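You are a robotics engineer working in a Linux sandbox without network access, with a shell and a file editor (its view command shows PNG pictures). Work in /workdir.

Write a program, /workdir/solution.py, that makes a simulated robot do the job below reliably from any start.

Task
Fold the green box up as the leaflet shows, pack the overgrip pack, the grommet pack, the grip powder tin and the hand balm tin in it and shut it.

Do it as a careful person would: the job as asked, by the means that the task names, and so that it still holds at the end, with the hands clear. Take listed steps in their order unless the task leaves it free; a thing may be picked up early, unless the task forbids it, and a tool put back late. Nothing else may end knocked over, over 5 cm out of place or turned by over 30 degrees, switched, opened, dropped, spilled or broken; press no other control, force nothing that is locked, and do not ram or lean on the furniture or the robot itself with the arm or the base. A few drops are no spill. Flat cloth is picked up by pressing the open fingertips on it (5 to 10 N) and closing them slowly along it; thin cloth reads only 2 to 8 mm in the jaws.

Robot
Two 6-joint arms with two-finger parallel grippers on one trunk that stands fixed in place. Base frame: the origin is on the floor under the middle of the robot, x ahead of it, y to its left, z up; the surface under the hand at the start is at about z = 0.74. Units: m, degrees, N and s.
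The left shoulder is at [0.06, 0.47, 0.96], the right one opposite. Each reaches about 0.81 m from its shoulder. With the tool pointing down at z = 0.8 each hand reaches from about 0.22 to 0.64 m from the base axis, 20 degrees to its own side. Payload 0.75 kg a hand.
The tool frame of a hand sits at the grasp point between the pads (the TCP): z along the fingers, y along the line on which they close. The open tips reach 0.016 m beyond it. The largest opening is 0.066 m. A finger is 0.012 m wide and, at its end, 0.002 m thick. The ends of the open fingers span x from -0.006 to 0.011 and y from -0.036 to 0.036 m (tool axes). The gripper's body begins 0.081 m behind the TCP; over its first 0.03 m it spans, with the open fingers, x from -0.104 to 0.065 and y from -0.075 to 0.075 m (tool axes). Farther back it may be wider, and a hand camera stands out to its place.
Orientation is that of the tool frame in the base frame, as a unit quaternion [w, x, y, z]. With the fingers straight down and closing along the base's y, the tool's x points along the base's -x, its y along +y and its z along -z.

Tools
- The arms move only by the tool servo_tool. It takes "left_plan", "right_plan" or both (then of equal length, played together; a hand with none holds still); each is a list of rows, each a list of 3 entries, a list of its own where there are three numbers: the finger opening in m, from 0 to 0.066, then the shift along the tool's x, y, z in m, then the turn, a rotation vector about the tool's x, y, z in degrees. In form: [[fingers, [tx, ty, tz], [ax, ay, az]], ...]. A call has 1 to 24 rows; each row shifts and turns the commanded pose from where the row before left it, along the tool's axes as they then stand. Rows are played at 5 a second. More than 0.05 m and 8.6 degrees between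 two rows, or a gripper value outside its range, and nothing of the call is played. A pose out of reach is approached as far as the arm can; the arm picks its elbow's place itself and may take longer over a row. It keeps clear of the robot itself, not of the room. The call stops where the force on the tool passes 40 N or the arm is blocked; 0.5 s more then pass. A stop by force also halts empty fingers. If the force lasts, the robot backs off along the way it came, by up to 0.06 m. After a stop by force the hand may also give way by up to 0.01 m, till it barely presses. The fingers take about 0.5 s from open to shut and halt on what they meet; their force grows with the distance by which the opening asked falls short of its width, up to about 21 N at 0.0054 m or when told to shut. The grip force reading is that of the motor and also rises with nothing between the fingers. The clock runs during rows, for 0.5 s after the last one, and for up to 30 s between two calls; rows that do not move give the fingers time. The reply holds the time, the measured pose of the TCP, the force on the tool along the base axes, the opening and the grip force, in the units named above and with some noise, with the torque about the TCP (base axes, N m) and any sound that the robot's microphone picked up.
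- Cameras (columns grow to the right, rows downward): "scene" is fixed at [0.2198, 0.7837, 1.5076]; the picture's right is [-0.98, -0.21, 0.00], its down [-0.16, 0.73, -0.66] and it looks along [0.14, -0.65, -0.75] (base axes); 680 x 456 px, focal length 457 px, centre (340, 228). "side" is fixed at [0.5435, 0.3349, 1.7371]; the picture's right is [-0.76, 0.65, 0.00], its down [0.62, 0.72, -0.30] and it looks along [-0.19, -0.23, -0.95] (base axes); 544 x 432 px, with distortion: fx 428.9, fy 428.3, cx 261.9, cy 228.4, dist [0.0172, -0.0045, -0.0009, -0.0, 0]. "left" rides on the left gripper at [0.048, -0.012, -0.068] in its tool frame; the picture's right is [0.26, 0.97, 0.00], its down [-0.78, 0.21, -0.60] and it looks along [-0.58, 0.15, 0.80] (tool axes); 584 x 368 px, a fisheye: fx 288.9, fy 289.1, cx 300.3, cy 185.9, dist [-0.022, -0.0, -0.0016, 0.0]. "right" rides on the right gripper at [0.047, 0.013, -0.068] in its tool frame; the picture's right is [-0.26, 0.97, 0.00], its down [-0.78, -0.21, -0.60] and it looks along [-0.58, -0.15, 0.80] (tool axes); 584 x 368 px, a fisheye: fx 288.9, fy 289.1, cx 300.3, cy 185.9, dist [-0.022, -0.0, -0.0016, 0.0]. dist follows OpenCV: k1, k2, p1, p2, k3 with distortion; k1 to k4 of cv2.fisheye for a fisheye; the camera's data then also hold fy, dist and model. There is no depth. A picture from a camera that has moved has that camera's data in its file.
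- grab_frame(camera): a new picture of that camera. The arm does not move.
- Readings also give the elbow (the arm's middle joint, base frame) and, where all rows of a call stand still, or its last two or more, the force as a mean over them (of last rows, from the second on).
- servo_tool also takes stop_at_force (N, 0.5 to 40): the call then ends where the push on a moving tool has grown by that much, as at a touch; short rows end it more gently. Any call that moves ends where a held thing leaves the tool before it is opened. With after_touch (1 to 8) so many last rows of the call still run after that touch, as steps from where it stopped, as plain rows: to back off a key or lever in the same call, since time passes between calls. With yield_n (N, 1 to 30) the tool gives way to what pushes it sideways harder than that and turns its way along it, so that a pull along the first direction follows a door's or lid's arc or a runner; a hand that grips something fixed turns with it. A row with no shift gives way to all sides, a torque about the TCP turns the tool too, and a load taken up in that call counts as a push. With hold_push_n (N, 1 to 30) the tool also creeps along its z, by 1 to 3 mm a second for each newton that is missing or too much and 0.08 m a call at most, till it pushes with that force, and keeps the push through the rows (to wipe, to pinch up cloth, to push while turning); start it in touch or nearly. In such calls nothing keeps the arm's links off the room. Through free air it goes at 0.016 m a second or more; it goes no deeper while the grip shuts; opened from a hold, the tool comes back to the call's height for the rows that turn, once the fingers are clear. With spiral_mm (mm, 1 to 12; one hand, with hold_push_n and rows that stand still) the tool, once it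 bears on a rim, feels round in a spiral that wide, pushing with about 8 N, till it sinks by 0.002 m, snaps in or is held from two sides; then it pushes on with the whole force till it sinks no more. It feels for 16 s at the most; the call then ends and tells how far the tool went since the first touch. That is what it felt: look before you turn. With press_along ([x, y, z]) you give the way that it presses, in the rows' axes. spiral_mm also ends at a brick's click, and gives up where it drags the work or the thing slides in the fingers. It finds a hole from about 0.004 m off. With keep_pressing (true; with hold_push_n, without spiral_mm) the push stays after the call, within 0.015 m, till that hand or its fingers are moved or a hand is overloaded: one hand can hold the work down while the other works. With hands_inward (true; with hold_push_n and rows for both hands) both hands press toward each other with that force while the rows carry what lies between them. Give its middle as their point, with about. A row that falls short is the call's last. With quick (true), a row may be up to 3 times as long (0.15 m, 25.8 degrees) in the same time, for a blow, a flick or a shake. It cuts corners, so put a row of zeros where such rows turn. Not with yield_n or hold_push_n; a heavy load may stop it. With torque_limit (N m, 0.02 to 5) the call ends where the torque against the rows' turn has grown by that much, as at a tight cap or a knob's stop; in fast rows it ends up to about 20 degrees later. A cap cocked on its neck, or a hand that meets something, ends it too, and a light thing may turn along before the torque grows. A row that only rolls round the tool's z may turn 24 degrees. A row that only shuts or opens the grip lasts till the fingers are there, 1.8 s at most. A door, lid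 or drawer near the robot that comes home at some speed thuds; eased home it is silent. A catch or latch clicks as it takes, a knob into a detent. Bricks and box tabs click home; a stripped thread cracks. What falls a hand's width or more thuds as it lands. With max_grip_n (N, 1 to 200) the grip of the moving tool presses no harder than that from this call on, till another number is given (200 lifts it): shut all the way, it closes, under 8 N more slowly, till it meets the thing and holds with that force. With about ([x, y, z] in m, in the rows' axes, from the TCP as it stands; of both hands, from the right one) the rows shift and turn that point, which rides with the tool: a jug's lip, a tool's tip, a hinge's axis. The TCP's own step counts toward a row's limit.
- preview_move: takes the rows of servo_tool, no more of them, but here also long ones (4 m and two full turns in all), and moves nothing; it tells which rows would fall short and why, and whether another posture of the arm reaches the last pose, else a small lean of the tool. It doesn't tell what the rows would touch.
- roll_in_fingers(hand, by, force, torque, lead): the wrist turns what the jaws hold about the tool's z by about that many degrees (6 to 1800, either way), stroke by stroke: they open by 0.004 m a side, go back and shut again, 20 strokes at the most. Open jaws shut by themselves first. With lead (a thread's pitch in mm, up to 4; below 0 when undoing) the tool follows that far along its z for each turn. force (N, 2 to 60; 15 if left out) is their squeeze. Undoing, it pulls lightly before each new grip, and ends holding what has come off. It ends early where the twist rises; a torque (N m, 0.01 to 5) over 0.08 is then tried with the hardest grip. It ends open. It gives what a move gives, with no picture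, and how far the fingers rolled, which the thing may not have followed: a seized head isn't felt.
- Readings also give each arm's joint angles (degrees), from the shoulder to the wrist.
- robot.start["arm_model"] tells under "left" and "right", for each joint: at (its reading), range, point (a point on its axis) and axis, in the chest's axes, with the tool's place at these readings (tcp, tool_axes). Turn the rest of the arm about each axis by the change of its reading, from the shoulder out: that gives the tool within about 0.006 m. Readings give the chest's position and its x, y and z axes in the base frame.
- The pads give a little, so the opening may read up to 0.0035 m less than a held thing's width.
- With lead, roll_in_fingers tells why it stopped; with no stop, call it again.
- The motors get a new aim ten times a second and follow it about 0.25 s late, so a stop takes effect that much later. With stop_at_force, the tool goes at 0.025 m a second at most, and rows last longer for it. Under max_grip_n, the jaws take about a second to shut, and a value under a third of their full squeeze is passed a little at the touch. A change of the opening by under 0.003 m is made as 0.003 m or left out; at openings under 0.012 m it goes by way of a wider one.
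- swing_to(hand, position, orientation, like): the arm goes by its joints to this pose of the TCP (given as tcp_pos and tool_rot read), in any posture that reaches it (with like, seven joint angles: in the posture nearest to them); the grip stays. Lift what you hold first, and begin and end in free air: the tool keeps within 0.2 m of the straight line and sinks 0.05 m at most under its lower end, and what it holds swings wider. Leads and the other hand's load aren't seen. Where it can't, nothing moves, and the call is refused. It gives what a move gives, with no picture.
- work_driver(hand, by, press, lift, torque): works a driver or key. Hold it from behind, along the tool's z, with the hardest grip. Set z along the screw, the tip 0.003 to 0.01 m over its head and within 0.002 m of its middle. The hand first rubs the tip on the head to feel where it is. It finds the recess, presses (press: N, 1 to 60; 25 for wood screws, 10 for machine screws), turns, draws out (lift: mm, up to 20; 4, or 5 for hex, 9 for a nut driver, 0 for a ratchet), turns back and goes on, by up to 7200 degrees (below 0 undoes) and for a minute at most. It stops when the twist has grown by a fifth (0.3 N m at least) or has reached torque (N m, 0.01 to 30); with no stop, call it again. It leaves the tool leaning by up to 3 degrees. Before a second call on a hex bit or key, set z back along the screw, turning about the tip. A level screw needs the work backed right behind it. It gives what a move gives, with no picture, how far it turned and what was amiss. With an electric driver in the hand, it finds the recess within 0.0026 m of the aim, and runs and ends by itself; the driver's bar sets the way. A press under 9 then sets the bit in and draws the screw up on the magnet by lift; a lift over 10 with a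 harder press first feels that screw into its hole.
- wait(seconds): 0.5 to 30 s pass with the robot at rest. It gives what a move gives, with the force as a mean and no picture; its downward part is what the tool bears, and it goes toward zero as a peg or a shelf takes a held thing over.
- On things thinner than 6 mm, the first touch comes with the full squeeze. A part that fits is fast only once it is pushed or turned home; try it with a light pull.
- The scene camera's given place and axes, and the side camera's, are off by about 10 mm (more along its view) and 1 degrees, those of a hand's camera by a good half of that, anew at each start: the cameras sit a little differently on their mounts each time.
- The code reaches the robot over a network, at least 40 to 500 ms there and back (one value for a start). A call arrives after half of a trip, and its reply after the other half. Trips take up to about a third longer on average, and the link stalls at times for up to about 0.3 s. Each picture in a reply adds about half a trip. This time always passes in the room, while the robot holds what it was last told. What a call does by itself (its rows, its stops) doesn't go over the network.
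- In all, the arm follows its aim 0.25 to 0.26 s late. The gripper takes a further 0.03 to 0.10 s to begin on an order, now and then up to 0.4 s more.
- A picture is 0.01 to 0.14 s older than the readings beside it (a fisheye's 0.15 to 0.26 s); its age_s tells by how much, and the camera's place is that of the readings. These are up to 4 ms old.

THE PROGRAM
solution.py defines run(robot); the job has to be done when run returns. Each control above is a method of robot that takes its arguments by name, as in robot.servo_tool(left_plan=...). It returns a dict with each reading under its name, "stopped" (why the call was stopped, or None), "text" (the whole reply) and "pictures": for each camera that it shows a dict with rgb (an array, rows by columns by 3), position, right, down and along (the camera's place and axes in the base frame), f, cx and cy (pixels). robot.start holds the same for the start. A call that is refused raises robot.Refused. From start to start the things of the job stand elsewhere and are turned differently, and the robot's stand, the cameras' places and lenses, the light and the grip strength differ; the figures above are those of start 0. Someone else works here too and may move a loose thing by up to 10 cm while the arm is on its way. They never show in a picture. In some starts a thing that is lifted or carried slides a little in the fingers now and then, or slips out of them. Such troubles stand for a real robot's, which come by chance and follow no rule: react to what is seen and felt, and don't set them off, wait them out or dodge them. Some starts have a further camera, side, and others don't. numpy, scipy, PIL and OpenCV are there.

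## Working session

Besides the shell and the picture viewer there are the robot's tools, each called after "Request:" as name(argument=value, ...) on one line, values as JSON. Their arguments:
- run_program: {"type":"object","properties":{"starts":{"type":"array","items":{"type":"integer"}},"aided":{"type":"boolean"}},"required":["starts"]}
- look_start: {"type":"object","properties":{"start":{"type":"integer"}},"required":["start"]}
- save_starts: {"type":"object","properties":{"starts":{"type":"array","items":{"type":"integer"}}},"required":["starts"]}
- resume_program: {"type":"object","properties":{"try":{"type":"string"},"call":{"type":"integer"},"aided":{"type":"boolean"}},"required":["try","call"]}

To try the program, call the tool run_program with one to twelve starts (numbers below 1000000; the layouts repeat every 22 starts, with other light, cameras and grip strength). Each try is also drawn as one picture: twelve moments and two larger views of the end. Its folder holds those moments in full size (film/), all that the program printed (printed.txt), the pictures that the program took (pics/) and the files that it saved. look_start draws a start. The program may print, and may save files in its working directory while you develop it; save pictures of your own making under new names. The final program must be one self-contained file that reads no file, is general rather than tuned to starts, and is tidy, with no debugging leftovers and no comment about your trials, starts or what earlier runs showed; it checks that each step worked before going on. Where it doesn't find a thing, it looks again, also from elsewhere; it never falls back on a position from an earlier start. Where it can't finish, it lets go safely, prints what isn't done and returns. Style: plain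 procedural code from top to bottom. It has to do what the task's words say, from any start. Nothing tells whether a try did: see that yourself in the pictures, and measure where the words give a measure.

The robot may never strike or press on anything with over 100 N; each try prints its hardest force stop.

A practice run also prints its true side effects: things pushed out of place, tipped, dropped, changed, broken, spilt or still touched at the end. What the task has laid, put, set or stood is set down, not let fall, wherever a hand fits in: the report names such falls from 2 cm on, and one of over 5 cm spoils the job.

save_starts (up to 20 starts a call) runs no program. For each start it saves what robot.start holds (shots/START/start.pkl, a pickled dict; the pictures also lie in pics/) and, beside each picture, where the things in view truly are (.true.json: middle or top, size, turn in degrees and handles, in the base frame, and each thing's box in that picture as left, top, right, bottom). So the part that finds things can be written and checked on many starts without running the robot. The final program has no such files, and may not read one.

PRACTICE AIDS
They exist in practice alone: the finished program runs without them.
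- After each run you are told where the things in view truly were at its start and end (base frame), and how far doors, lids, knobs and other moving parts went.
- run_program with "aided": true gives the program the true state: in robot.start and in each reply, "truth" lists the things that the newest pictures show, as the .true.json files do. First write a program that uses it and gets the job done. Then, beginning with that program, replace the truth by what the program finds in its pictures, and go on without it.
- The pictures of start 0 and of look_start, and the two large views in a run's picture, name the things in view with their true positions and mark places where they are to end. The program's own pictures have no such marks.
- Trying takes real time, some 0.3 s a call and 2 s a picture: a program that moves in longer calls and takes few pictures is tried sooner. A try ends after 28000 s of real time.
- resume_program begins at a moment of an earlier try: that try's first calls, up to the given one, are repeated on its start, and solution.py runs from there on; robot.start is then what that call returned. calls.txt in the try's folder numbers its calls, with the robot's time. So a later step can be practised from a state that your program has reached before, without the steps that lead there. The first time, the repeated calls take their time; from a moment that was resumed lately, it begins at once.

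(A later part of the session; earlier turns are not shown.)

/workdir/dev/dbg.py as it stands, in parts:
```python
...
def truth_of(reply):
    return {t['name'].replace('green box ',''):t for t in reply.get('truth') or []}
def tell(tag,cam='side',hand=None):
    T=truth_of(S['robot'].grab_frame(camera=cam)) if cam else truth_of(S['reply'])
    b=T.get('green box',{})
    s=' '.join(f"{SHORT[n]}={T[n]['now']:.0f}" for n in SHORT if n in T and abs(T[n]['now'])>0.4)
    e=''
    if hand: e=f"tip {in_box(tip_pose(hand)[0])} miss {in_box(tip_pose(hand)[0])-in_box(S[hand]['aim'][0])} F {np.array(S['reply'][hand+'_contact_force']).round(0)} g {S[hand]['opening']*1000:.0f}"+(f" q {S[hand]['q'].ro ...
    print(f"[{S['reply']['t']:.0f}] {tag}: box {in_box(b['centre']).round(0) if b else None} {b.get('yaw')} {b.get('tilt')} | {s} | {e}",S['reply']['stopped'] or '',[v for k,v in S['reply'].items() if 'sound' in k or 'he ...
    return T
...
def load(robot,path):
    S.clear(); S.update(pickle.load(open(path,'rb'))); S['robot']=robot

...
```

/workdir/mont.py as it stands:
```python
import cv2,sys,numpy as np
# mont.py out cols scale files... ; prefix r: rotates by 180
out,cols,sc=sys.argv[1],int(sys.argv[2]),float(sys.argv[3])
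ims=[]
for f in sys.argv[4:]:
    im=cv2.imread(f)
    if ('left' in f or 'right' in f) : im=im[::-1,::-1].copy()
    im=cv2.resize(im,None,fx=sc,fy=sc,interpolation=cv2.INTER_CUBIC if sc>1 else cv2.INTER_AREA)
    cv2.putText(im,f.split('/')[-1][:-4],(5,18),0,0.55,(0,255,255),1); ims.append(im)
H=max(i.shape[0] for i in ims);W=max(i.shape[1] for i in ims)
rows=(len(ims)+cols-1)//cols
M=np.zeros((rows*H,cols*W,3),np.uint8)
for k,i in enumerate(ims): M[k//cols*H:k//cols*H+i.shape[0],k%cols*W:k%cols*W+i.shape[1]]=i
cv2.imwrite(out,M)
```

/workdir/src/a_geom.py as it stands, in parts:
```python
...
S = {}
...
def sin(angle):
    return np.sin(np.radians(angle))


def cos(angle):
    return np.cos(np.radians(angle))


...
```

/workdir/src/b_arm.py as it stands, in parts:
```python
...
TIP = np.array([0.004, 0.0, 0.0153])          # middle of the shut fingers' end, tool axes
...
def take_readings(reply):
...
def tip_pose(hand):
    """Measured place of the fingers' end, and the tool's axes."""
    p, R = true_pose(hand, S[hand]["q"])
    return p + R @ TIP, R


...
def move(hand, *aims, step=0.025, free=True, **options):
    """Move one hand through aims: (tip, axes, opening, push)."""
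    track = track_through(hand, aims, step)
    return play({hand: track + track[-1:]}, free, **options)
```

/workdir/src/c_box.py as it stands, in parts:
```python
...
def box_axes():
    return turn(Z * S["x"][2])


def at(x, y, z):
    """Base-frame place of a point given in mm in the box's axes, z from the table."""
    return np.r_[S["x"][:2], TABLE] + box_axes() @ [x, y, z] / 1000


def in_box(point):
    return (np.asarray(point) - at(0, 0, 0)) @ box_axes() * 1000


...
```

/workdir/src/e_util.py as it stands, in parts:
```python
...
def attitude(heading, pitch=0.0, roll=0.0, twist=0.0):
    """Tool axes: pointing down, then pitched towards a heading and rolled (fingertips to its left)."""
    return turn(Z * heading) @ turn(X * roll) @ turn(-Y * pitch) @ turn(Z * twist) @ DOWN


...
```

Request:
resume_program(try="006_start1", call=35, aided=true)

```text
start 1: the program ran to its end; ended at 73 s after 13 calls; force stops 0; side effects: kit box is still touched; picture: runs/010_start1/film.png
truly, at the start (base frame, m): green box middle [0.375, 0.03, 0.741], turned 4.0 degrees; overgrip pack middle [0.418, -0.375, 0.758], turned 148.0 degrees; green box inside top [0.374, 0.032, 0.743], turned 4.0 degrees; grommet pack middle [0.35, -0.332, 0.758], turned 148.0 degrees; grip powder tin middle [0.475, -0.287, 0.758], turned 148.0 degrees; hand balm tin middle [0.407, -0.244, 0.758], turned 148.0 degrees; green box left side middle [0.262, 0.022, 0.741], turned to -0.0 degrees (shut 90.0, open 0.0); green box front wall middle [0.382, -0.073, 0.741], turned to -0.0 degrees (shut 90.0, open 0.0); green box back wall middle [0.367, 0.133, 0.741], turned to -0.0 degrees (shut 90.0, open 0.0); goods board middle [0.415, -0.308, 0.746], turned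 148.0 degrees; green box wall top middle [0.384, -0.103, 0.741], turned to -0.0 degrees (shut 90.0, open 0.0); green box left front ear middle [0.269, -0.08, 0.741], turned to -0.0 degrees (shut 90.0, open 0.0); green box right side middle [0.487, 0.038, 0.741], turned to -0.0 degrees (shut 90.0, open 0.0); green box left back ear middle [0.255, 0.125, 0.741], turned to 0.0 degrees (shut 90.0, open 0.0); green box inner wall middle [0.386, -0.132, 0.741], turned to -0.0 degrees (shut 90.0, open 0.0); green box right front ear middle [0.494, -0.064, 0.741], turned to -0.0 degrees (shut 90.0, open 0.0)
truly, at the end (base frame, m): green box middle [0.374, 0.03, 0.741], turned 4.0 degrees; overgrip pack middle [0.418, -0.375, 0.758], turned 148.0 degrees; green box inside top [0.374, 0.032, 0.743], turned 4.0 degrees; grommet pack middle [0.35, -0.332, 0.758], turned 148.0 degrees; grip powder tin middle [0.475, -0.287, 0.758], turned 148.0 degrees; hand balm tin middle [0.407, -0.244, 0.758], turned 148.0 degrees; green box right side middle [0.487, 0.038, 0.741], turned to -0.0 degrees (shut 90.0, open 0.0); green box front wall middle [0.382, -0.073, 0.741], turned to 0.0 degrees (shut 90.0, open 0.0); green box wall top middle [0.384, -0.103, 0.742], turned to -0.0 degrees (shut 90.0, open 0.0); green box right back ear middle [0.479, 0.141, 0.742], turned to 0.0 degrees (shut 90.0, open 0.0); green box left side middle [0.261, 0.022, 0.741], turned to 0.0 degrees (shut 90.0, open 0.0); green box right front ear middle [0.494, -0.064, 0.742], turned to 0.0 degrees (shut 90.0, open 0.0); green box left front ear middle [0.269, -0.08, 0.742], turned to 0.0 degrees (shut 90.0, open 0.0); green box inner wall middle [0.386, -0.132, 0.742], turned to -0.0 degrees (shut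 90.0, open 0.0); green box back wall middle [0.367, 0.133, 0.741], turned to 0.0 degrees (shut 90.0, open 0.0); green box left back ear middle [0.254, 0.124, 0.741], turned to 0.0 degrees (shut 90.0, open 0.0)
truly, parts that move: green box left side turns from 90 (shut) to 0 (open) degrees: -0 at the start, -0 to -0 on the way, 0 at the end; green box front wall turns from 90 (shut) to 0 (open) degrees: -0 at the start, -0 to -0 on the way, 0 at the end; green box back wall turns from 90 (shut) to 0 (open) degrees: -0 at the start, -0 to -0 on the way, 0 at the end; green box wall top turns from 90 (shut) to 0 (open) degrees: -0 at the start, -0 to -0 on the way, -0 at the end; green box left front ear turns from 90 (shut) to 0 (open) degrees: -0 at the start, -0 to -0 on the way, 0 at the end; green box right side turns from 90 (shut) to 0 (open) degrees: -0 at the start, -0 to 7.9 on the way, -0 at the end; green box left back ear turns from 90 (shut) to 0 (open) degrees: 0 at the start, 0 to 0 on the way, 0 at the end; green box inner wall turns from 90 (shut) to 0 (open) degrees: -0 at the start, -0 to -0 on the way, -0 at the end
[61] press: box [-2.  2.  1.] 4.0 0 |  | tip [ -9.7 -32.1   6.3] miss [ 0.3 -2.1 -0.2] F [ 6.  3. 21.] g 66  
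[66] in [139.4  15.4   0.6]: box [-2.  2.  1.] 4.0 0 |  | tip [106.8   9.5   6.4] miss [0.5 0.4 0.6] F [ 26. -16.  -6.] g 66  
[67] up 5 [139.   15.5   4.4]: box [-2.  2.  1.] 4.0 0 | RS=4 |   
[69] up 10 [138.5  15.8   8. ]: box [-3.  2.  1.] 4.0 0 | RS=8 |   
[70] up 15 [131.7  14.1  11.4]: box [-3.  2.  1.] 4.0 0 |  |   
[72] up 20 [128.6  12.7  13.2]: box [-3.  2.  1.] 4.0 0 |  |   
[73] released: box [-3.  2.  1.] 4.0 0 |  |   
================================================================================================================================================================================================================================================================================================================================================================================================================================================================================================================================================================================================================================================================================================================================================================================================================================================================================================================================================================================================================================================================================================================================================================================================================================================================================================================================================================================================================================================================================================================================================================================================================================================================
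```

```bash
cd /workdir; ./out
```

```text
/workdir/runs/010_start1 13:56
[61] press: box [-2. 2. 1.] 4.0 0 | | tip [ -9.7 -32.1 6.3] miss [ 0.3 -2.1 -0.2] F [ 6. 3. 21.] g 66 
[66] in [139.4 15.4 0.6]: box [-2. 2. 1.] 4.0 0 | | tip [106.8 9.5 6.4] miss [0.5 0.4 0.6] F [ 26. -16. -6.] g 66 
[67] up 5 [139. 15.5 4.4]: box [-2. 2. 1.] 4.0 0 | RS=4 | 
[69] up 10 [138.5 15.8 8. ]: box [-3. 2. 1.] 4.0 0 | RS=8 | 
[70] up 15 [131.7 14.1 11.4]: box [-3. 2. 1.] 4.0 0 | | 
[72] up 20 [128.6 12.7 13.2]: box [-3. 2. 1.] 4.0 0 | | 
[73] released: box [-3. 2. 1.] 4.0 0 | | 
```

```bash
cd /workdir; cat > dev/x3.py <<'EOF'
def run(robot):
    load(robot,'/workdir/runs/006_start1/s1.pkl')
    yaw=S['x'][2]
    move('right',(at(-10,-30,30),),(at(-10,-30,8),),(at(-10,-30,6.5),None,None,-22*Z),step=0.005,free=False); tell('press',None,'right')
    g=0.066
    RL=attitude(yaw-90,20,-5)
    s=np.sign(RL[:,1]@box_axes()[:,0])
    c=np.array([0.0105,s*g/2,0.016])-TIP
    def aim(x,z,push=0*Z): return (at(x,10,z)-RL@c,RL,g,push)
    def corner():
        p,R=tip_pose('left'); return in_box(p+R@c).round(1)
    ex,ey=box_axes().T[:2]
    def arc(a,f,r=52): return aim(86.5+r*cos(a),0.5+r*sin(a),-f*(ex*cos(a)))
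    for f in (2,11):
        move('left',aim(146,20)); move('left',aim(146,8),step=0.005)
        move('left',aim(146,0,-3*Z),aim(142,0,-3*Z),aim(139,0,-2*Z-f*ex),step=0.003,free=False); tell(f'in {corner()}',None,'right')
        log=[]
        for a in range(2,41,2):
            move('left',arc(a,f),step=0.02,free=False); n=truth_of(S['reply'])['right side']['now']; log.append(f'{a}:{n}/{corner()[2]}')
            if a>6 and n<1: break
        print(f,*log)
        move('left',arc(a,0,65)); T=tell('released',None)
        if T['right side']['now']>8: return
    move('left',(at(108,130,60),attitude(yaw-90,15,0,90)))
    move('right',(at(-10,-30,20),None,None,0*Z),(at(35,-20,20),),(at(35,-20,8),),(at(35,-20,6.5),None,None,-22*Z),step=0.005,free=False)
    RL=attitude(yaw-90,15,0,90); s=np.sign(RL[:,1]@ey); c=np.array([0.004,s*g/2,0.016])-TIP
    def aim(y,z,push=0*Z): return (at(108,y,z)-RL@c,RL,g,push)
    def arc(a,f,r=59): return aim(73.3+r*cos(a),0.5+r*sin(a),-f*(ey*cos(a)+0.6*Z*sin(a)))
    f=5
    move('left',aim(141,20)); move('left',aim(141,8),step=0.005)
    move('left',aim(141,0,-3*Z),aim(136,0,-3*Z),aim(132.5,0,-2*Z-f*ey),step=0.003,free=False); tell(f'in {corner()}','left','right')
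    log=[]
    for a in range(4,65,4):
        move('left',arc(a,f),step=0.02,free=False); T=truth_of(S['reply']); n=T['right back ear']['now']; log.append(f'{a}:{n}/{T["right side"]["now"]}')
        if a>6 and n<1: break
    print(*log)
    move('left',arc(a,0,75)); T=tell('released','left')
    take_readings(robot.wait(seconds=20)); tell('waited',None)
EOF
./mk dev/x3.py
```

```text
(no output)
```

Request:
resume_program(try="006_start1", call=35, aided=true)

```text
start 1: the program ran to its end; ended at 155 s after 60 calls; force stops 0; side effects: kit box is still touched; picture: runs/011_start1/film.png
truly, at the start (base frame, m): green box middle [0.375, 0.03, 0.741], turned 4.0 degrees; overgrip pack middle [0.418, -0.375, 0.758], turned 148.0 degrees; green box inside top [0.374, 0.032, 0.743], turned 4.0 degrees; grommet pack middle [0.35, -0.332, 0.758], turned 148.0 degrees; grip powder tin middle [0.475, -0.287, 0.758], turned 148.0 degrees; hand balm tin middle [0.407, -0.244, 0.758], turned 148.0 degrees; green box left side middle [0.262, 0.022, 0.741], turned to -0.0 degrees (shut 90.0, open 0.0); green box front wall middle [0.382, -0.073, 0.741], turned to -0.0 degrees (shut 90.0, open 0.0); green box back wall middle [0.367, 0.133, 0.741], turned to -0.0 degrees (shut 90.0, open 0.0); goods board middle [0.415, -0.308, 0.746], turned 148.0 degrees; green box wall top middle [0.384, -0.103, 0.741], turned to -0.0 degrees (shut 90.0, open 0.0); green box left front ear middle [0.269, -0.08, 0.741], turned to -0.0 degrees (shut 90.0, open 0.0); green box right side middle [0.487, 0.038, 0.741], turned to -0.0 degrees (shut 90.0, open 0.0); green box left back ear middle [0.255, 0.125, 0.741], turned to 0.0 degrees (shut 90.0,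 open 0.0); green box inner wall middle [0.386, -0.132, 0.741], turned to -0.0 degrees (shut 90.0, open 0.0); green box right front ear middle [0.494, -0.064, 0.741], turned to -0.0 degrees (shut 90.0, open 0.0)
truly, at the end (base frame, m): green box middle [0.371, 0.03, 0.741], turned 4.0 degrees; overgrip pack middle [0.418, -0.375, 0.758], turned 148.0 degrees; green box inside top [0.371, 0.031, 0.743], turned 4.0 degrees; grommet pack middle [0.35, -0.332, 0.758], turned 148.0 degrees; grip powder tin middle [0.475, -0.287, 0.758], turned 148.0 degrees; hand balm tin middle [0.407, -0.244, 0.758], turned 148.0 degrees; green box right back ear middle [0.475, 0.136, 0.759], turned to 31.2 degrees (shut 90.0, open 0.0); green box right side middle [0.484, 0.039, 0.743], turned to 4.3 degrees (shut 90.0, open 0.0); green box front wall middle [0.379, -0.073, 0.742], turned to 0.0 degrees (shut 90.0, open 0.0); green box right front ear middle [0.492, -0.064, 0.743], turned to -0.0 degrees (shut 90.0, open 0.0); green box wall top middle [0.381, -0.103, 0.742], turned to -0.0 degrees (shut 90.0, open 0.0); green box back wall middle [0.363, 0.133, 0.741], turned to 0.0 degrees (shut 90.0, open 0.0); green box inner wall middle [0.384, -0.132, 0.742], turned to -0.0 degrees (shut 90.0, open 0.0); green box left side middle [0.258, 0.021, 0.742], turned to 0.0 degrees (shut 90.0, open 0.0); green box right lid wing middle [0.457, 0.242, 0.741], turned to 0.0 degrees (shut 90.0, open 0.0); green box left front ear middle [0.266, -0.081, 0.742], turned to 0.0 degrees (shut 90.0, open 0.0)
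truly, parts that move: green box left side turns from 90 (shut) to 0 (open) degrees: -0 at the start, -0 to -0 on the way, 0 at the end; green box front wall turns from 90 (shut) to 0 (open) degrees: -0 at the start, -0 to -0 on the way, 0 at the end; green box back wall turns from 90 (shut) to 0 (open) degrees: -0 at the start, -0 to -0 on the way, 0 at the end; green box wall top turns from 90 (shut) to 0 (open) degrees: -0 at the start, -0 to -0 on the way, -0 at the end; green box left front ear turns from 90 (shut) to 0 (open) degrees: -0 at the start, -0 to -0 on the way, 0 at the end; green box right side turns from 90 (shut) to 0 (open) degrees: -0 at the start, -0 to 18.8 on the way, 4.3 at the end; green box left back ear turns from 90 (shut) to 0 (open) degrees: 0 at the start, 0 to 0 on the way, 0 at the end; green box inner wall turns from 90 (shut) to 0 (open) degrees: -0 at the start, -0 to -0 on the way, -0 at the end
released: box [-3.  2.  1.] 4.0 0 |  |   
[79] in [137.4  11.9   0.9]: box [-4.  3.  1.] 4.0 0 | RS=0 | tip [-10.8 -31.8   6.3] miss [-0.8 -1.8 -0.2] F [ 2. -0. 25.] g 66  
11 2:2.0/2.4 4:3.7/4.0 6:4.1/4.2 8:4.8/5.1 10:6.3/6.4 12:7.8/7.7 14:11.2/10.7 16:12.3/11.9 18:13.3/12.5 20:13.8/13.0 22:17.8/16.7 24:18.8/17.4 26:3.2/18.8 28:3.2/18.8 30:3.2/20.1 32:3.2/21.7 34:3.2/23.8 36:3.2/25.5 38:3.2/27.0 40:3.2/27.8
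[102] released: box [-6.  4.  1.] 5.0 0 | RS=3 |   
[114] in [108.  134.5   1.3]: box [-6.  3.  1.] 5.0 0 | RS=3 | tip [ 35.9 -22.    6.3] miss [ 0.9 -2.  -0.2] F [10.  8. 22.] g 66  
4:0.6/3.4 8:4.1/3.4 12:8.4/3.4 16:12.7/3.4 20:16.6/2.9 24:23.1/2.0 28:29.8/2.0 32:35.9/2.3 36:40.5/3.0 40:45.2/3.0 44:49.1/3.3 48:52.4/3.5 52:54.0/3.5 56:56.9/3.5 60:60.0/3.7 64:63.8/3.9
[134] released: box [-6.  3.  1.] 4.0 0 | RS=4 RBE=31 |   
[154] waited: box [-6.  3.  1.] 4.0 0 | RS=4 RBE=31 |   
================================================================================================================================================================================================================================================================================================================================================================================================================================================================================================================================================================================================================================================================================================================================================================================================================================================================================================================================================================================================================================================================================================================================================================================================================================================================================================================================================================================================================================================================================================================================================================================================================================================================
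```

```bash
cd /workdir; ./out
```

```text
/workdir/runs/011_start1 14:03
[61] press: box [-2. 2. 1.] 4.0 0 | | tip [ -9.6 -32.1 6.1] miss [ 0.4 -2.1 -0.4] F [ 8. 4. 24.] g 66 
[66] in [139.8 10.4 0.8]: box [-2. 2. 1.] 4.0 0 | | tip [ -9.6 -32.2 6.1] miss [ 0.4 -2.2 -0.4] F [ 6. 4. 25.] g 66 
2 2:0.3/1.0 4:1.6/2.0 6:3.4/3.8 8:4.8/5.0 10:6.6/7.4 12:0.2/9.5
[74] released: box [-3. 2. 1.] 4.0 0 | | 
[79] in [137.4 11.9 0.9]: box [-4. 3. 1.] 4.0 0 | RS=0 | tip [-10.8 -31.8 6.3] miss [-0.8 -1.8 -0.2] F [ 2. -0. 25.] g 66 
11 2:2.0/2.4 4:3.7/4.0 6:4.1/4.2 8:4.8/5.1 10:6.3/6.4 12:7.8/7.7 14:11.2/10.7 16:12.3/11.9 18:13.3/12.5 20:13.8/13.0 22:17.8/16.7 24:18.8/17.4 26:3.2/18.8 28:3.2/18.8 30:3.2/20.1 32:3.2/21.7 34:3.2/23.8 36:3.2/25.5 38:3.2/27.0 40:3.2/27.8
[102] released: box [-6. 4. 1.] 5.0 0 | RS=3 | 
[114] in [108. 134.5 1.3]: box [-6. 3. 1.] 5.0 0 | RS=3 | tip [ 35.9 -22. 6.3] miss [ 0.9 -2. -0.2] F [10. 8. 22.] g 66 
4:0.6/3.4 8:4.1/3.4 12:8.4/3.4 16:12.7/3.4 20:16.6/2.9 24:23.1/2.0 28:29.8/2.0 32:35.9/2.3 36:40.5/3.0 40:45.2/3.0 44:49.1/3.3 48:52.4/3.5 52:54.0/3.5 56:56.9/3.5 60:60.0/3.7 64:63.8/3.9
[134] released: box [-6. 3. 1.] 4.0 0 | RS=4 RBE=31 | 
[154] waited: box [-6. 3. 1.] 4.0 0 | RS=4 RBE=31 | 
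```

```bash
cd /workdir; head -3 runs/011_start1/calls.txt | cut -c1-200; tail -3 runs/011_start1/calls.txt| cut -c1-200; wc -l runs/011_start1/calls.txt; grep -c grab runs/011_start1/calls.txt; python3 mont.py v/m.png 2 1 $(ls runs/011_start1/pics/*.png | tail -2)
```

```text
1 1.7 s servo_tool
2 6.0 s servo_tool
3 7.2 s wait
93 133.5 s servo_tool
94 133.7 s grab_frame
95 154.4 s wait
95 runs/011_start1/calls.txt
13
```

View /workdir/v/m.png

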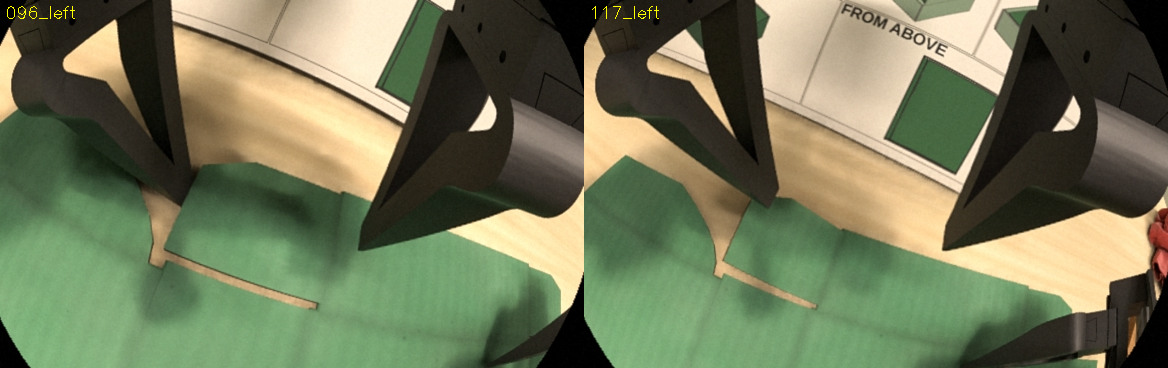

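```bash
cd /workdir; cat >> dev/dbg.py <<'EOF'
class Counting:
    def __init__(s,r): s.r=r; s.start=r.start; s.Refused=r.Refused
    def __getattr__(s,n):
        f=getattr(s.r,n)
        def g(**k):
            v=f(**k); S['calls']=S.get('calls',0)+1
            if v.get('truth'): TRUTH.update(truth_of(v))
            return v
        return g
TRUTH={}
def save(name):
    pickle.dump({k:v for k,v in S.items() if k!='robot'},open(name+'.pkl','wb')); print('saved',name,'call',S.get('calls'),'t',S['reply']['t'])
def quiet(f):
    def g(robot):
        try: f(Counting(robot))
        except Exception:
            import traceback; print(traceback.format_exc()[-700:])
        print('='*1600)
    return g
EOF
cat > dev/x3.py <<'EOF'
def run(robot):
    load(robot,'/workdir/runs/006_start1/s1.pkl'); S['calls']=35
    yaw=S['x'][2]; g=0.066
    ex,ey=box_axes().T[:2]
    def corner():
        p,R=tip_pose('left'); return in_box(p+R@c).round(1)
    move('left',(at(108,130,60),attitude(yaw-90,15,0,90)))
    move('right',(at(0,-45,20),),(at(0,-45,8),),(at(0,-45,6.5),None,None,-22*Z),step=0.005,free=False)
    RL=attitude(yaw-90,15,0,90); s=np.sign(RL[:,1]@ey); c=np.array([0.004,s*g/2,0.016])-TIP
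    def aim(y,z,push=0*Z): return (at(118,y,z)-RL@c,RL,g,push)
    def arc(a,f,r=59): return aim(73.3+r*cos(a),0.5+r*sin(a),-f*(ey*cos(a)+0.6*Z*sin(a)))
    f=4
    move('left',aim(139,20)); move('left',aim(139,8),step=0.005)
    move('left',aim(139,0,-3*Z),aim(136,0,-3*Z),aim(132.5,0,-2*Z-f*ey),step=0.003,free=False); tell(f'in {corner()}','left')
    move('left',*[arc(a,f) for a in range(0,71,5)],step=0.02,free=False); tell('up',None)
    move('left',arc(70,0,75)); tell('released',None)
    RL=attitude(yaw-90,12,-15); s=np.sign(RL[:,1]@ex); c=np.array([0.004,s*g/2,0.016])-TIP
    def aim(x,y,z,push=0*Z): return (at(x,y,z)-RL@c,RL,g,push)
    move('left',aim(146,88,70),aim(146,88,20)); move('left',aim(146,88,3),aim(134,88,3),step=0.004,free=False); tell(f'under {corner()}','left')
    def under(a,y,r=42): return aim(86.5+r*cos(a)+1.5*sin(a),y,1.5+r*sin(a)-1.5*cos(a)) if a>65 else aim(86.5+51*cos(a)-3,y,51*sin(a)-10)
    move('left',*[under(a,84) for a in range(15,56,5)],step=0.004,free=False); tell('lifted','left')
    move('left',under(25,84),aim(150,84,10),aim(150,45,8),aim(140,45,8),step=0.01,free=False); tell('back','left'); save('s2')
    last=25
    for top in (70,90,90,110,130,145,160):
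        move('left',*[under(a,45) for a in range(last,top+1,5)],step=0.01,free=False); a0=TRUTH['right side']['now']
        if top==90 and last==30: take_readings(robot.wait(seconds=15))
        last=max(25,top-(60 if top<130 else 80))
        move('left',*[under(a,45) for a in range(top,last-1,-5)],step=0.01,free=False); a1=TRUTH['right side']['now']
        take_readings(robot.wait(seconds=3)); print(top,a0,'->',a1,TRUTH['right side']['now'],last)
    take_readings(robot.wait(seconds=30)); tell('waited','scene')
EOF
./mk dev/x3.py
```

```text
(no output)
```

Request:
resume_program(try="006_start1", call=35, aided=true)

```text
start 1: the program ran to its end; ended at 218 s after 39 calls; force stops 0; side effects: kit box is still touched; kit box right side is still touched; picture: runs/012_start1/film.png
truly, at the start (base frame, m): green box middle [0.375, 0.03, 0.741], turned 4.0 degrees; overgrip pack middle [0.418, -0.375, 0.758], turned 148.0 degrees; green box inside top [0.374, 0.032, 0.743], turned 4.0 degrees; grommet pack middle [0.35, -0.332, 0.758], turned 148.0 degrees; grip powder tin middle [0.475, -0.287, 0.758], turned 148.0 degrees; hand balm tin middle [0.407, -0.244, 0.758], turned 148.0 degrees; green box left side middle [0.262, 0.022, 0.741], turned to -0.0 degrees (shut 90.0, open 0.0); green box front wall middle [0.382, -0.073, 0.741], turned to -0.0 degrees (shut 90.0, open 0.0); green box back wall middle [0.367, 0.133, 0.741], turned to -0.0 degrees (shut 90.0, open 0.0); goods board middle [0.415, -0.308, 0.746], turned 148.0 degrees; green box wall top middle [0.384, -0.103, 0.741], turned to -0.0 degrees (shut 90.0, open 0.0); green box left front ear middle [0.269, -0.08, 0.741], turned to -0.0 degrees (shut 90.0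, open 0.0); green box right side middle [0.487, 0.038, 0.741], turned to -0.0 degrees (shut 90.0, open 0.0); green box left back ear middle [0.255, 0.125, 0.741], turned to 0.0 degrees (shut 90.0, open 0.0); green box inner wall middle [0.386, -0.132, 0.741], turned to -0.0 degrees (shut 90.0, open 0.0); green box right front ear middle [0.494, -0.064, 0.741], turned to -0.0 degrees (shut 90.0, open 0.0)
truly, at the end (base frame, m): green box middle [0.366, 0.032, 0.741], turned 8.0 degrees; overgrip pack middle [0.418, -0.375, 0.758], turned 148.0 degrees; green box inside top [0.365, 0.034, 0.743], turned 8.0 degrees; grommet pack middle [0.35, -0.332, 0.758], turned 148.0 degrees; grip powder tin middle [0.475, -0.287, 0.758], turned 148.0 degrees; hand balm tin middle [0.407, -0.244, 0.758], turned 148.0 degrees; green box front wall middle [0.38, -0.07, 0.742], turned to 1.0 degrees (shut 90.0, open 0.0); green box right side middle [0.462, 0.045, 0.766], turned to 65.2 degrees (shut 90.0, open 0.0); green box right back ear middle [0.434, 0.14, 0.773], turned to 34.7 degrees (shut 90.0, open 0.0); green box wall top middle [0.384, -0.1, 0.742], turned to -0.0 degrees (shut 90.0, open 0.0); green box right front ear middle [0.476, -0.056, 0.766], turned to 0.0 degrees (shut 90.0, open 0.0); green box inner wall middle [0.388, -0.129, 0.743], turned to -0.0 degrees (shut 90.0, open 0.0); green box back wall middle [0.352, 0.134, 0.741], turned to 0.0 degrees (shut 90.0, open 0.0); green box left front ear middle [0.267, -0.085, 0.742], turned to 1.2 degrees (shut 90.0, open 0.0); green box left side middle [0.253, 0.017, 0.741], turned to 0.0 degrees (shut 90.0, open 0.0); green box right lid wing middle [0.439, 0.249, 0.742], turned to 0.0 degrees (shut 90.0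, open 0.0)
truly, parts that move: green box left side turns from 90 (shut) to 0 (open) degrees: -0 at the start, -0 to -0 on the way, 0 at the end; green box front wall turns from 90 (shut) to 0 (open) degrees: -0 at the start, -0 to 1 on the way, 1 at the end; green box back wall turns from 90 (shut) to 0 (open) degrees: -0 at the start, -3.3 to -0 on the way, 0 at the end; green box wall top turns from 90 (shut) to 0 (open) degrees: -0 at the start, -0 to -0 on the way, -0 at the end; green box left front ear turns from 90 (shut) to 0 (open) degrees: -0 at the start, -0 to 1.2 on the way, 1.2 at the end; green box right side turns from 90 (shut) to 0 (open) degrees: -0 at the start, -0 to 97.5 on the way, 65.2 at the end; green box left back ear turns from 90 (shut) to 0 (open) degrees: 0 at the start, 0 to 0 on the way, 0 at the end; green box inner wall turns from 90 (shut) to 0 (open) degrees: -0 at the start, -0 to -0 on the way, -0 at the end
[69] in [118.9 132.3   1.3]: box [-2.  2.  1.] 4.0 0 |  |   
[73] up: box [-2.  2.  1.] 4.0 0 | RBE=70 |   
[74] released: box [-2.  2.  1.] 4.0 0 | RBE=32 |   
[81] under [136.9  87.4   3.8]: box [-2.  2.  1.] 4.0 0 | RS=2 RBE=32 |   
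[86] lifted: box [-3.  2.  1.] 4.0 0 | RS=26 RBE=69 |   
[90] back: box [-3.  2.  1.] 4.0 0 | RS=7 RBE=36 |   
saved s2 call 50 t 89.5
70 60.1 -> 28.5 28.5 25
90 80.3 -> 39.7 39.7 30
90 79.9 -> 46.8 46.8 30
110 93.3 -> 50.5 50.5 50
130 96.5 -> 53.6 53.6 50
145 97.5 -> 59.5 58.8 65
160 97.2 -> 67.6 66.7 80
[217] waited: box [-11.   5.   1.] 8.0 0 | F=1 RS=65 LFE=1 RBE=35 |   
================================================================================================================================================================================================================================================================================================================================================================================================================================================================================================================================================================================================================================================================================================================================================================================================================================================================================================================================================================================================================================================================================================================================================================================================================================================================================================================================================================================================================================================================================================================================================================================================================================================================
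```

```bash
cd /workdir; ./out
```

```text
/workdir/runs/012_start1 14:08
[69] in [118.9 132.3 1.3]: box [-2. 2. 1.] 4.0 0 | | 
[73] up: box [-2. 2. 1.] 4.0 0 | RBE=70 | 
[74] released: box [-2. 2. 1.] 4.0 0 | RBE=32 | 
[81] under [136.9 87.4 3.8]: box [-2. 2. 1.] 4.0 0 | RS=2 RBE=32 | 
[86] lifted: box [-3. 2. 1.] 4.0 0 | RS=26 RBE=69 | 
[90] back: box [-3. 2. 1.] 4.0 0 | RS=7 RBE=36 | 
saved s2 call 50 t 89.5
70 60.1 -> 28.5 28.5 25
90 80.3 -> 39.7 39.7 30
90 79.9 -> 46.8 46.8 30
110 93.3 -> 50.5 50.5 50
130 96.5 -> 53.6 53.6 50
145 97.5 -> 59.5 58.8 65
160 97.2 -> 67.6 66.7 80
[217] waited: box [-11. 5. 1.] 8.0 0 | F=1 RS=65 LFE=1 RBE=35 | 
```

```bash
cd /workdir; cat > dev/x3.py <<'EOF'
def run(robot):
    load(robot,'/workdir/runs/012_start1/s2.pkl')
    yaw=S['x'][2]; g=0.066
    ex,ey=box_axes().T[:2]
    RL=attitude(yaw-90,20,-5); s=np.sign(RL[:,1]@ex); c=np.array([0.004,s*g/2,0.016])-TIP
    def aim(x,y,z,push=0*Z): return (at(x,y,z)-RL@c,RL,g,push)
    def under(a,y=15,r=42): return aim(86.5+r*cos(a)+1.5*sin(a),y,1.5+r*sin(a)-1.5*cos(a)) if a>65 else aim(86.5+51*cos(a)-3,y,51*sin(a)-10)
    move('left',under(25,45),under(25),free=False)
    for top,hold in ((105,0),(105,0),(105,0),(105,0),(105,5),(105,10),(105,30),(105,60),(105,120),(120,0),(120,30),(120,120)):
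        move('left',*[under(a) for a in range(45,top+1,5)],step=0.01,free=False); a0=TRUTH['right side']['now']
        h=hold
        while h>0: take_readings(robot.wait(seconds=min(30,h))); h-=30
        a2=TRUTH['right side']['now']
        move('left',*[under(a) for a in range(top,34,-15)],step=0.02,free=False); a1=TRUTH['right side']['now']
        take_readings(robot.wait(seconds=3)); print(top,hold,a0,a2,'->',a1,TRUTH['right side']['now'])
    for i in range(2): take_readings(robot.wait(seconds=30)); tell('waited',None)
EOF
./mk dev/x3.py
```

```text
(no output)
```

Request:
resume_program(try="012_start1", call=50, aided=true)

```text
start 1: the program ran to its end; ended at 650 s after 53 calls; force stops 0; side effects: kit box is still touched; picture: runs/013_start1/film.png
truly, at the start (base frame, m): green box middle [0.375, 0.03, 0.741], turned 4.0 degrees; overgrip pack middle [0.418, -0.375, 0.758], turned 148.0 degrees; green box inside top [0.374, 0.032, 0.743], turned 4.0 degrees; grommet pack middle [0.35, -0.332, 0.758], turned 148.0 degrees; grip powder tin middle [0.475, -0.287, 0.758], turned 148.0 degrees; hand balm tin middle [0.407, -0.244, 0.758], turned 148.0 degrees; green box left side middle [0.262, 0.022, 0.741], turned to -0.0 degrees (shut 90.0, open 0.0); green box front wall middle [0.382, -0.073, 0.741], turned to -0.0 degrees (shut 90.0, open 0.0); green box back wall middle [0.367, 0.133, 0.741], turned to -0.0 degrees (shut 90.0, open 0.0); goods board middle [0.415, -0.308, 0.746], turned 148.0 degrees; green box wall top middle [0.384, -0.103, 0.741], turned to -0.0 degrees (shut 90.0, open 0.0); green box left front ear middle [0.269, -0.08, 0.741], turned to -0.0 degrees (shut 90.0, open 0.0); green box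 right side middle [0.487, 0.038, 0.741], turned to -0.0 degrees (shut 90.0, open 0.0); green box left back ear middle [0.255, 0.125, 0.741], turned to 0.0 degrees (shut 90.0, open 0.0); green box inner wall middle [0.386, -0.132, 0.741], turned to -0.0 degrees (shut 90.0, open 0.0); green box right front ear middle [0.494, -0.064, 0.741], turned to -0.0 degrees (shut 90.0, open 0.0)
truly, at the end (base frame, m): green box middle [0.374, 0.028, 0.741], turned 4.0 degrees; overgrip pack middle [0.418, -0.375, 0.758], turned 148.0 degrees; green box inside top [0.373, 0.03, 0.743], turned 4.0 degrees; grommet pack middle [0.35, -0.332, 0.758], turned 148.0 degrees; grip powder tin middle [0.475, -0.287, 0.758], turned 148.0 degrees; hand balm tin middle [0.407, -0.244, 0.758], turned 148.0 degrees; green box right side middle [0.486, 0.036, 0.745], turned to 8.4 degrees (shut 90.0, open 0.0); green box front wall middle [0.381, -0.075, 0.741], turned to 0.0 degrees (shut 90.0, open 0.0); green box right back ear middle [0.477, 0.133, 0.762], turned to 36.0 degrees (shut 90.0, open 0.0); green box wall top middle [0.383, -0.104, 0.741], turned to -0.0 degrees (shut 90.0, open 0.0); green box inner wall middle [0.385, -0.134, 0.741], turned to -0.0 degrees (shut 90.0, open 0.0); green box left side middle [0.261, 0.021, 0.741], turned to 0.0 degrees (shut 90.0, open 0.0); green box left front ear middle [0.268, -0.082, 0.741], turned to 0.0 degrees (shut 90.0, open 0.0); green box right front ear middle [0.493, -0.066, 0.745], turned to -0.0 degrees (shut 90.0, open 0.0); green box back wall middle [0.367, 0.131, 0.741], turned to 0.0 degrees (shut 90.0, open 0.0); green box right lid wing middle [0.462, 0.239, 0.741], turned to 0.0 degrees (shut 90.0, open 0.0)
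truly, parts that move: green box left side turns from 90 (shut) to 0 (open) degrees: -0 at the start, -0 to -0 on the way, 0 at the end; green box front wall turns from 90 (shut) to 0 (open) degrees: -0 at the start, -0 to -0 on the way, 0 at the end; green box back wall turns from 90 (shut) to 0 (open) degrees: -0 at the start, -0 to -0 on the way, 0 at the end; green box wall top turns from 90 (shut) to 0 (open) degrees: -0 at the start, -0 to -0 on the way, -0 at the end; green box left front ear turns from 90 (shut) to 0 (open) degrees: -0 at the start, -0 to -0 on the way, 0 at the end; green box right side turns from 90 (shut) to 0 (open) degrees: -0 at the start, -0 to 25.5 on the way, 8.4 at the end; green box left back ear turns from 90 (shut) to 0 (open) degrees: 0 at the start, 0 to 0 on the way, 0 at the end; green box inner wall turns from 90 (shut) to 0 (open) degrees: -0 at the start, -0 to -0 on the way, -0 at the end
105 0 8.5 8.5 -> 8.5 8.5
105 0 8.5 8.5 -> 8.5 8.5
105 0 8.5 8.5 -> 8.5 8.5
105 0 8.5 8.5 -> 8.5 8.5
105 5 8.5 8.5 -> 8.5 8.5
105 10 8.5 8.5 -> 8.5 8.5
105 30 8.5 8.5 -> 8.5 8.5
105 60 8.5 8.5 -> 8.5 8.5
105 120 8.5 8.4 -> 8.4 8.4
120 0 8.4 8.4 -> 8.4 8.4
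120 30 8.4 8.4 -> 8.4 8.4
120 120 8.4 8.4 -> 8.4 8.4
[619] waited: box [-3.  0.  1.] 4.0 0 | RS=8 RBE=36 |   
[650] waited: box [-3.  0.  1.] 4.0 0 | RS=8 RBE=36 |   
================================================================================================================================================================================================================================================================================================================================================================================================================================================================================================================================================================================================================================================================================================================================================================================================================================================================================================================================================================================================================================================================================================================================================================================================================================================================================================================================================================================================================================================================================================================================================================================================================================================================
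```

```bash
cd /workdir; ./out | head -1
```

```text
/workdir/runs/013_start1 14:21
```

```bash
cd /workdir; cat > dev/x3.py <<'EOF'
def run(robot):
    load(robot,'/workdir/runs/012_start1/s2.pkl')
    yaw=S['x'][2]; g=0.066
    ex,ey=box_axes().T[:2]
    RL=attitude(yaw-90,12,-15); s=np.sign(RL[:,1]@ex); c=np.array([0.004,s*g/2,0.016])-TIP
    def aim(x,y,z,push=0*Z): return (at(x,y,z)-RL@c,RL,g,push)
    def under(a,y=15,r=42): return aim(86.5+r*cos(a)+1.5*sin(a),y,1.5+r*sin(a)-1.5*cos(a)) if a>65 else aim(86.5+51*cos(a)-3,y,51*sin(a)-10)
    move('left',*[under(a,45) for a in range(25,66,5)],free=False); tell('a',None)
    RL=attitude(yaw-90,20,-8)
    move('left',under(65),free=False); tell('b',None); save('s3')
    for top,hold in ((105,0),(105,0),(105,0),(105,10),(105,30),(105,30),(120,0),(120,30)):
        t0=S['reply']['t']
        move('left',*[under(a) for a in range(65,top+1,5)],step=0.01,free=False); a0=TRUTH['right side']['now']
        if a0<50: return
        if hold: take_readings(robot.wait(seconds=hold))
        a2=TRUTH['right side']['now']
        move('left',*[under(a) for a in range(top,44,-15)],step=0.02,free=False); a1=TRUTH['right side']['now']
        take_readings(robot.wait(seconds=1)); print(top,hold,a0,a2,'->',a1,TRUTH['right side']['now'],round(S['reply']['t']-t0))
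    take_readings(robot.wait(seconds=30)); print(TRUTH['right side']['now'])
EOF
./mk dev/x3.py
```

```text
(no output)
```

Request:
resume_program(try="012_start1", call=50, aided=true)

```text
start 1: the program ran to its end; ended at 281 s after 31 calls; force stops 0; side effects: kit box is still touched; picture: runs/014_start1/film.png
truly, at the start (base frame, m): green box middle [0.375, 0.03, 0.741], turned 4.0 degrees; overgrip pack middle [0.418, -0.375, 0.758], turned 148.0 degrees; green box inside top [0.374, 0.032, 0.743], turned 4.0 degrees; grommet pack middle [0.35, -0.332, 0.758], turned 148.0 degrees; grip powder tin middle [0.475, -0.287, 0.758], turned 148.0 degrees; hand balm tin middle [0.407, -0.244, 0.758], turned 148.0 degrees; green box left side middle [0.262, 0.022, 0.741], turned to -0.0 degrees (shut 90.0, open 0.0); green box front wall middle [0.382, -0.073, 0.741], turned to -0.0 degrees (shut 90.0, open 0.0); green box back wall middle [0.367, 0.133, 0.741], turned to -0.0 degrees (shut 90.0, open 0.0); goods board middle [0.415, -0.308, 0.746], turned 148.0 degrees; green box wall top middle [0.384, -0.103, 0.741], turned to -0.0 degrees (shut 90.0, open 0.0); green box left front ear middle [0.269, -0.08, 0.741], turned to -0.0 degrees (shut 90.0, open 0.0); green box right side middle [0.487, 0.038, 0.741], turned to -0.0 degrees (shut 90.0, open 0.0); green box left back ear middle [0.255, 0.125, 0.741], turned to 0.0 degrees (shut 90.0, open 0.0); green box inner wall middle [0.386, -0.132, 0.741], turned to -0.0 degrees (shut 90.0, open 0.0); green box right front ear middle [0.494, -0.064, 0.741], turned to -0.0 degrees (shut 90.0, open 0.0)
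truly, at the end (base frame, m): green box middle [0.368, 0.03, 0.741], turned 6.0 degrees; overgrip pack middle [0.418, -0.375, 0.758], turned 148.0 degrees; green box inside top [0.368, 0.032, 0.743], turned 6.0 degrees; grommet pack middle [0.35, -0.332, 0.758], turned 148.0 degrees; grip powder tin middle [0.475, -0.287, 0.758], turned 148.0 degrees; hand balm tin middle [0.407, -0.244, 0.758], turned 148.0 degrees; green box right side middle [0.469, 0.04, 0.763], turned to 55.5 degrees (shut 90.0, open 0.0); green box front wall middle [0.378, -0.073, 0.742], turned to 0.4 degrees (shut 90.0, open 0.0); green box wall top middle [0.381, -0.102, 0.742], turned to -0.0 degrees (shut 90.0, open 0.0); green box right back ear middle [0.446, 0.136, 0.773], turned to 34.5 degrees (shut 90.0, open 0.0); green box inner wall middle [0.384, -0.132, 0.742], turned to -0.0 degrees (shut 90.0, open 0.0); green box right front ear middle [0.479, -0.062, 0.763], turned to 0.0 degrees (shut 90.0, open 0.0); green box left front ear middle [0.266, -0.083, 0.742], turned to 0.4 degrees (shut 90.0, open 0.0); green box left side middle [0.255, 0.019, 0.741], turned to 0.0 degrees (shut 90.0, open 0.0); green box back wall middle [0.358, 0.133, 0.741], turned to 0.0 degrees (shut 90.0, open 0.0); green box left back ear middle [0.245, 0.121, 0.741], turned to 0.0 degrees (shut 90.0, open 0.0)
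truly, parts that move: green box left side turns from 90 (shut) to 0 (open) degrees: -0 at the start, -0 to -0 on the way, 0 at the end; green box front wall turns from 90 (shut) to 0 (open) degrees: -0 at the start, -0 to 0.4 on the way, 0.4 at the end; green box back wall turns from 90 (shut) to 0 (open) degrees: -0 at the start, -1.6 to -0 on the way, 0 at the end; green box wall top turns from 90 (shut) to 0 (open) degrees: -0 at the start, -0 to -0 on the way, -0 at the end; green box left front ear turns from 90 (shut) to 0 (open) degrees: -0 at the start, -0 to 0.4 on the way, 0.4 at the end; green box right side turns from 90 (shut) to 0 (open) degrees: -0 at the start, -0 to 95.4 on the way, 55.5 at the end; green box left back ear turns from 90 (shut) to 0 (open) degrees: 0 at the start, 0 to 0 on the way, 0 at the end; green box inner wall turns from 90 (shut) to 0 (open) degrees: -0 at the start, -0 to -0 on the way, -0 at the end
[92] a: box [-4.  3.  1.] 5.0 0 | RS=56 RBE=36 |   
[94] b: box [-4.  3.  1.] 5.0 0 | RS=56 RBE=36 |   
saved s3 call 52 t 93.8
105 0 89.9 89.9 -> 46.2 45.8 6
105 0 93.2 93.2 -> 48.5 48.5 6
105 0 93.2 93.2 -> 50.5 50.5 6
105 10 93.2 93.2 -> 54.1 54.1 17
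105 30 93.2 93.2 -> 54.2 54.2 37
105 30 93.2 93.2 -> 54.2 54.2 37
120 0 95.2 95.2 -> 54.7 54.7 7
120 30 94.7 95.4 -> 55.5 55.5 38
55.5
================================================================================================================================================================================================================================================================================================================================================================================================================================================================================================================================================================================================================================================================================================================================================================================================================================================================================================================================================================================================================================================================================================================================================================================================================================================================================================================================================================================================================================================================================================================================================================================================================================================================
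```

```bash
cd /workdir; ./out | head -1
```

```text
/workdir/runs/014_start1 14:27
```

```bash
cd /workdir
ls runs/014_start1/film runs/012_start1/pics | head -40; python3 mont.py v/m.png 2 1 $(ls runs/012_start1/pics/*.png | tail -3) $(ls runs/014_start1/film/* | tail -1)
```

```text
runs/012_start1/pics:
046_scene.json
046_scene.png
054_left.json
054_left.png
061_left.json
061_left.png
063_left.json
063_left.png
066_left.json
066_left.png
101_scene.json
101_scene.png

runs/014_start1/film:
00_90s.png
01_96s.png
02_103s.png
03_109s.png
04_116s.png
05_127s.png
06_164s.png
07_201s.png
08_212s.png
09_246s.png
10_281s.png
11_281s.png
```

View /workdir/v/m.png

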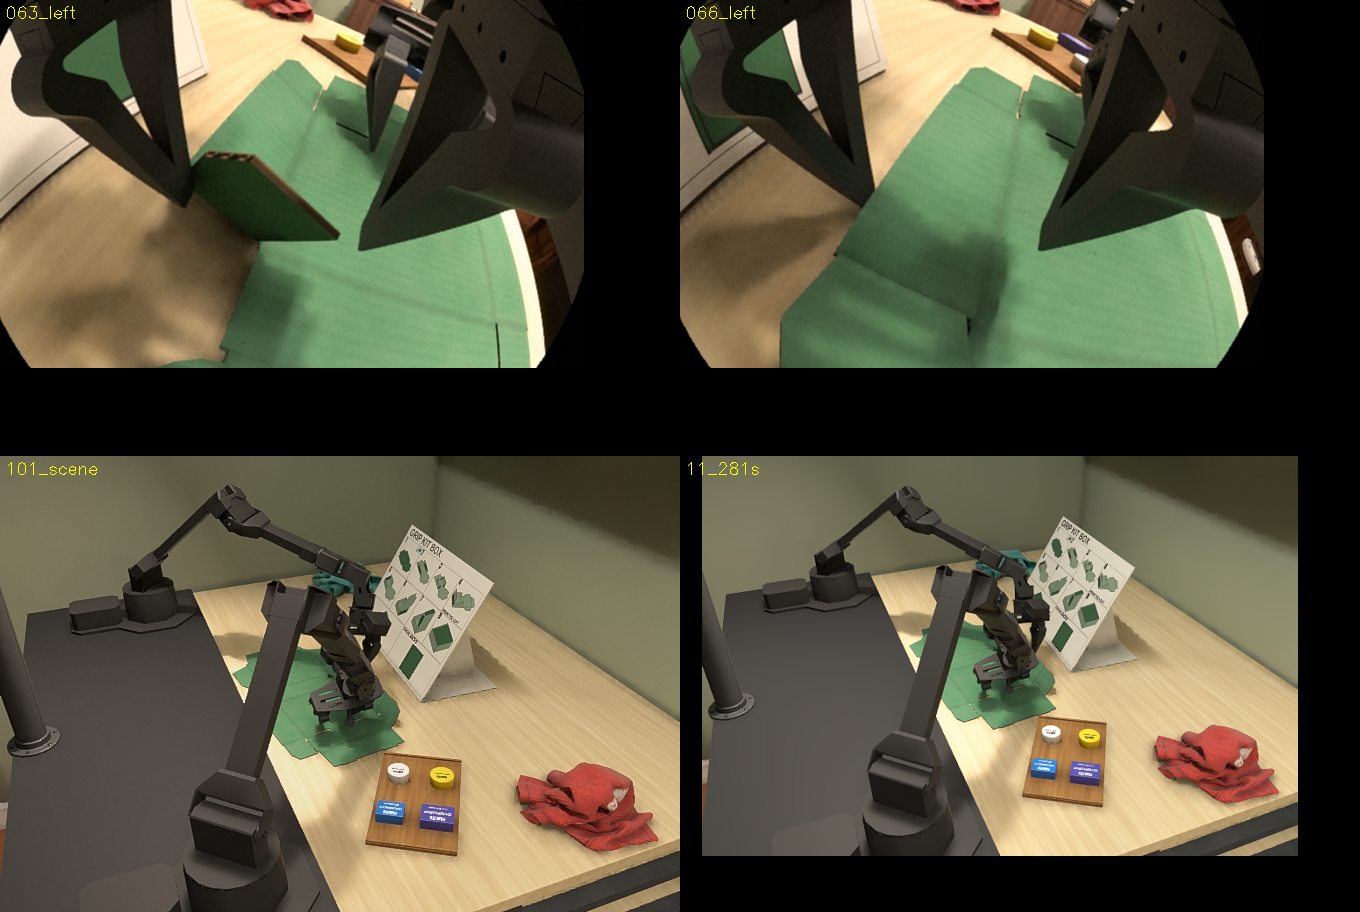

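```bash
cd /workdir; cat > dev/x3.py <<'EOF'
def run(robot):
    load(robot,'/workdir/runs/014_start1/s3.pkl')
    yaw=S['x'][2]; g=0.066
    ex,ey=box_axes().T[:2]
    def F(h):
        take_readings(robot.wait(seconds=0.5)); return np.array(S['reply'][h+'_contact_force'])@box_axes()
    RL=attitude(yaw-90,20,-8); s=np.sign(RL[:,1]@ex); c=np.array([0.004,s*g/2,0.016])-TIP
    def aim(x,y,z,push=0*Z): return (at(x,y,z)-RL@c,RL,g,push)
    res=[]
    for z in(40,70):
        move('left',aim(125,15,z),free=False); r=[]
        for x in(108,100,92,86,82):
            move('left',aim(x,15,z),step=0.004,free=False); r.append([*F('left'),TRUTH['right side']['now'],in_box(tip_pose('left')[0]+RL@c)[0]])
        res.append(np.array(r)); move('left',aim(125,15,z),free=False)
    print(np.c_[res[0]-res[1],res[0][:,3]])
    for z,p in((20,0),(6,4),(6,8)):
        move('left',(at(45,50,70),RL,0.0),(at(45,50,20),),free=False); move('left',(at(45,50,z),None,None,-p*Z),step=0.004,free=False); r=[]
        for x in(30,15): move('left',(at(x,50,z),),step=0.004,free=False); r+=[*F('left'),in_box(tip_pose('left')[0])[0]-x]
        print('slide',p,np.array(r)); move('left',(at(15,50,20),None,None,0*Z),free=False)
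    tell('slid',None)
    move('left',(at(15,150,120),)); move('right',(at(0,-45,20),None,None,0*Z),free=False)
    for z,p in((20,0),(6.5,6),(6.5,15)):
        move('right',(at(10,-45,20),),free=False); move('right',(at(10,-45,z),None,None,-p*Z),step=0.004,free=False); r=[]
        for x in(-2,-14): move('right',(at(x,-45,z),),step=0.004,free=False); r+=[*F('right'),in_box(tip_pose('right')[0])[0]-x]
        tell(f'drag {p} {np.array(r)}',None); move('right',(at(10,-45,z),),step=0.004,free=False); move('right',(at(10,-45,20),None,None,0*Z),free=False)
EOF
./mk dev/x3.py
```

```text
(no output)
```

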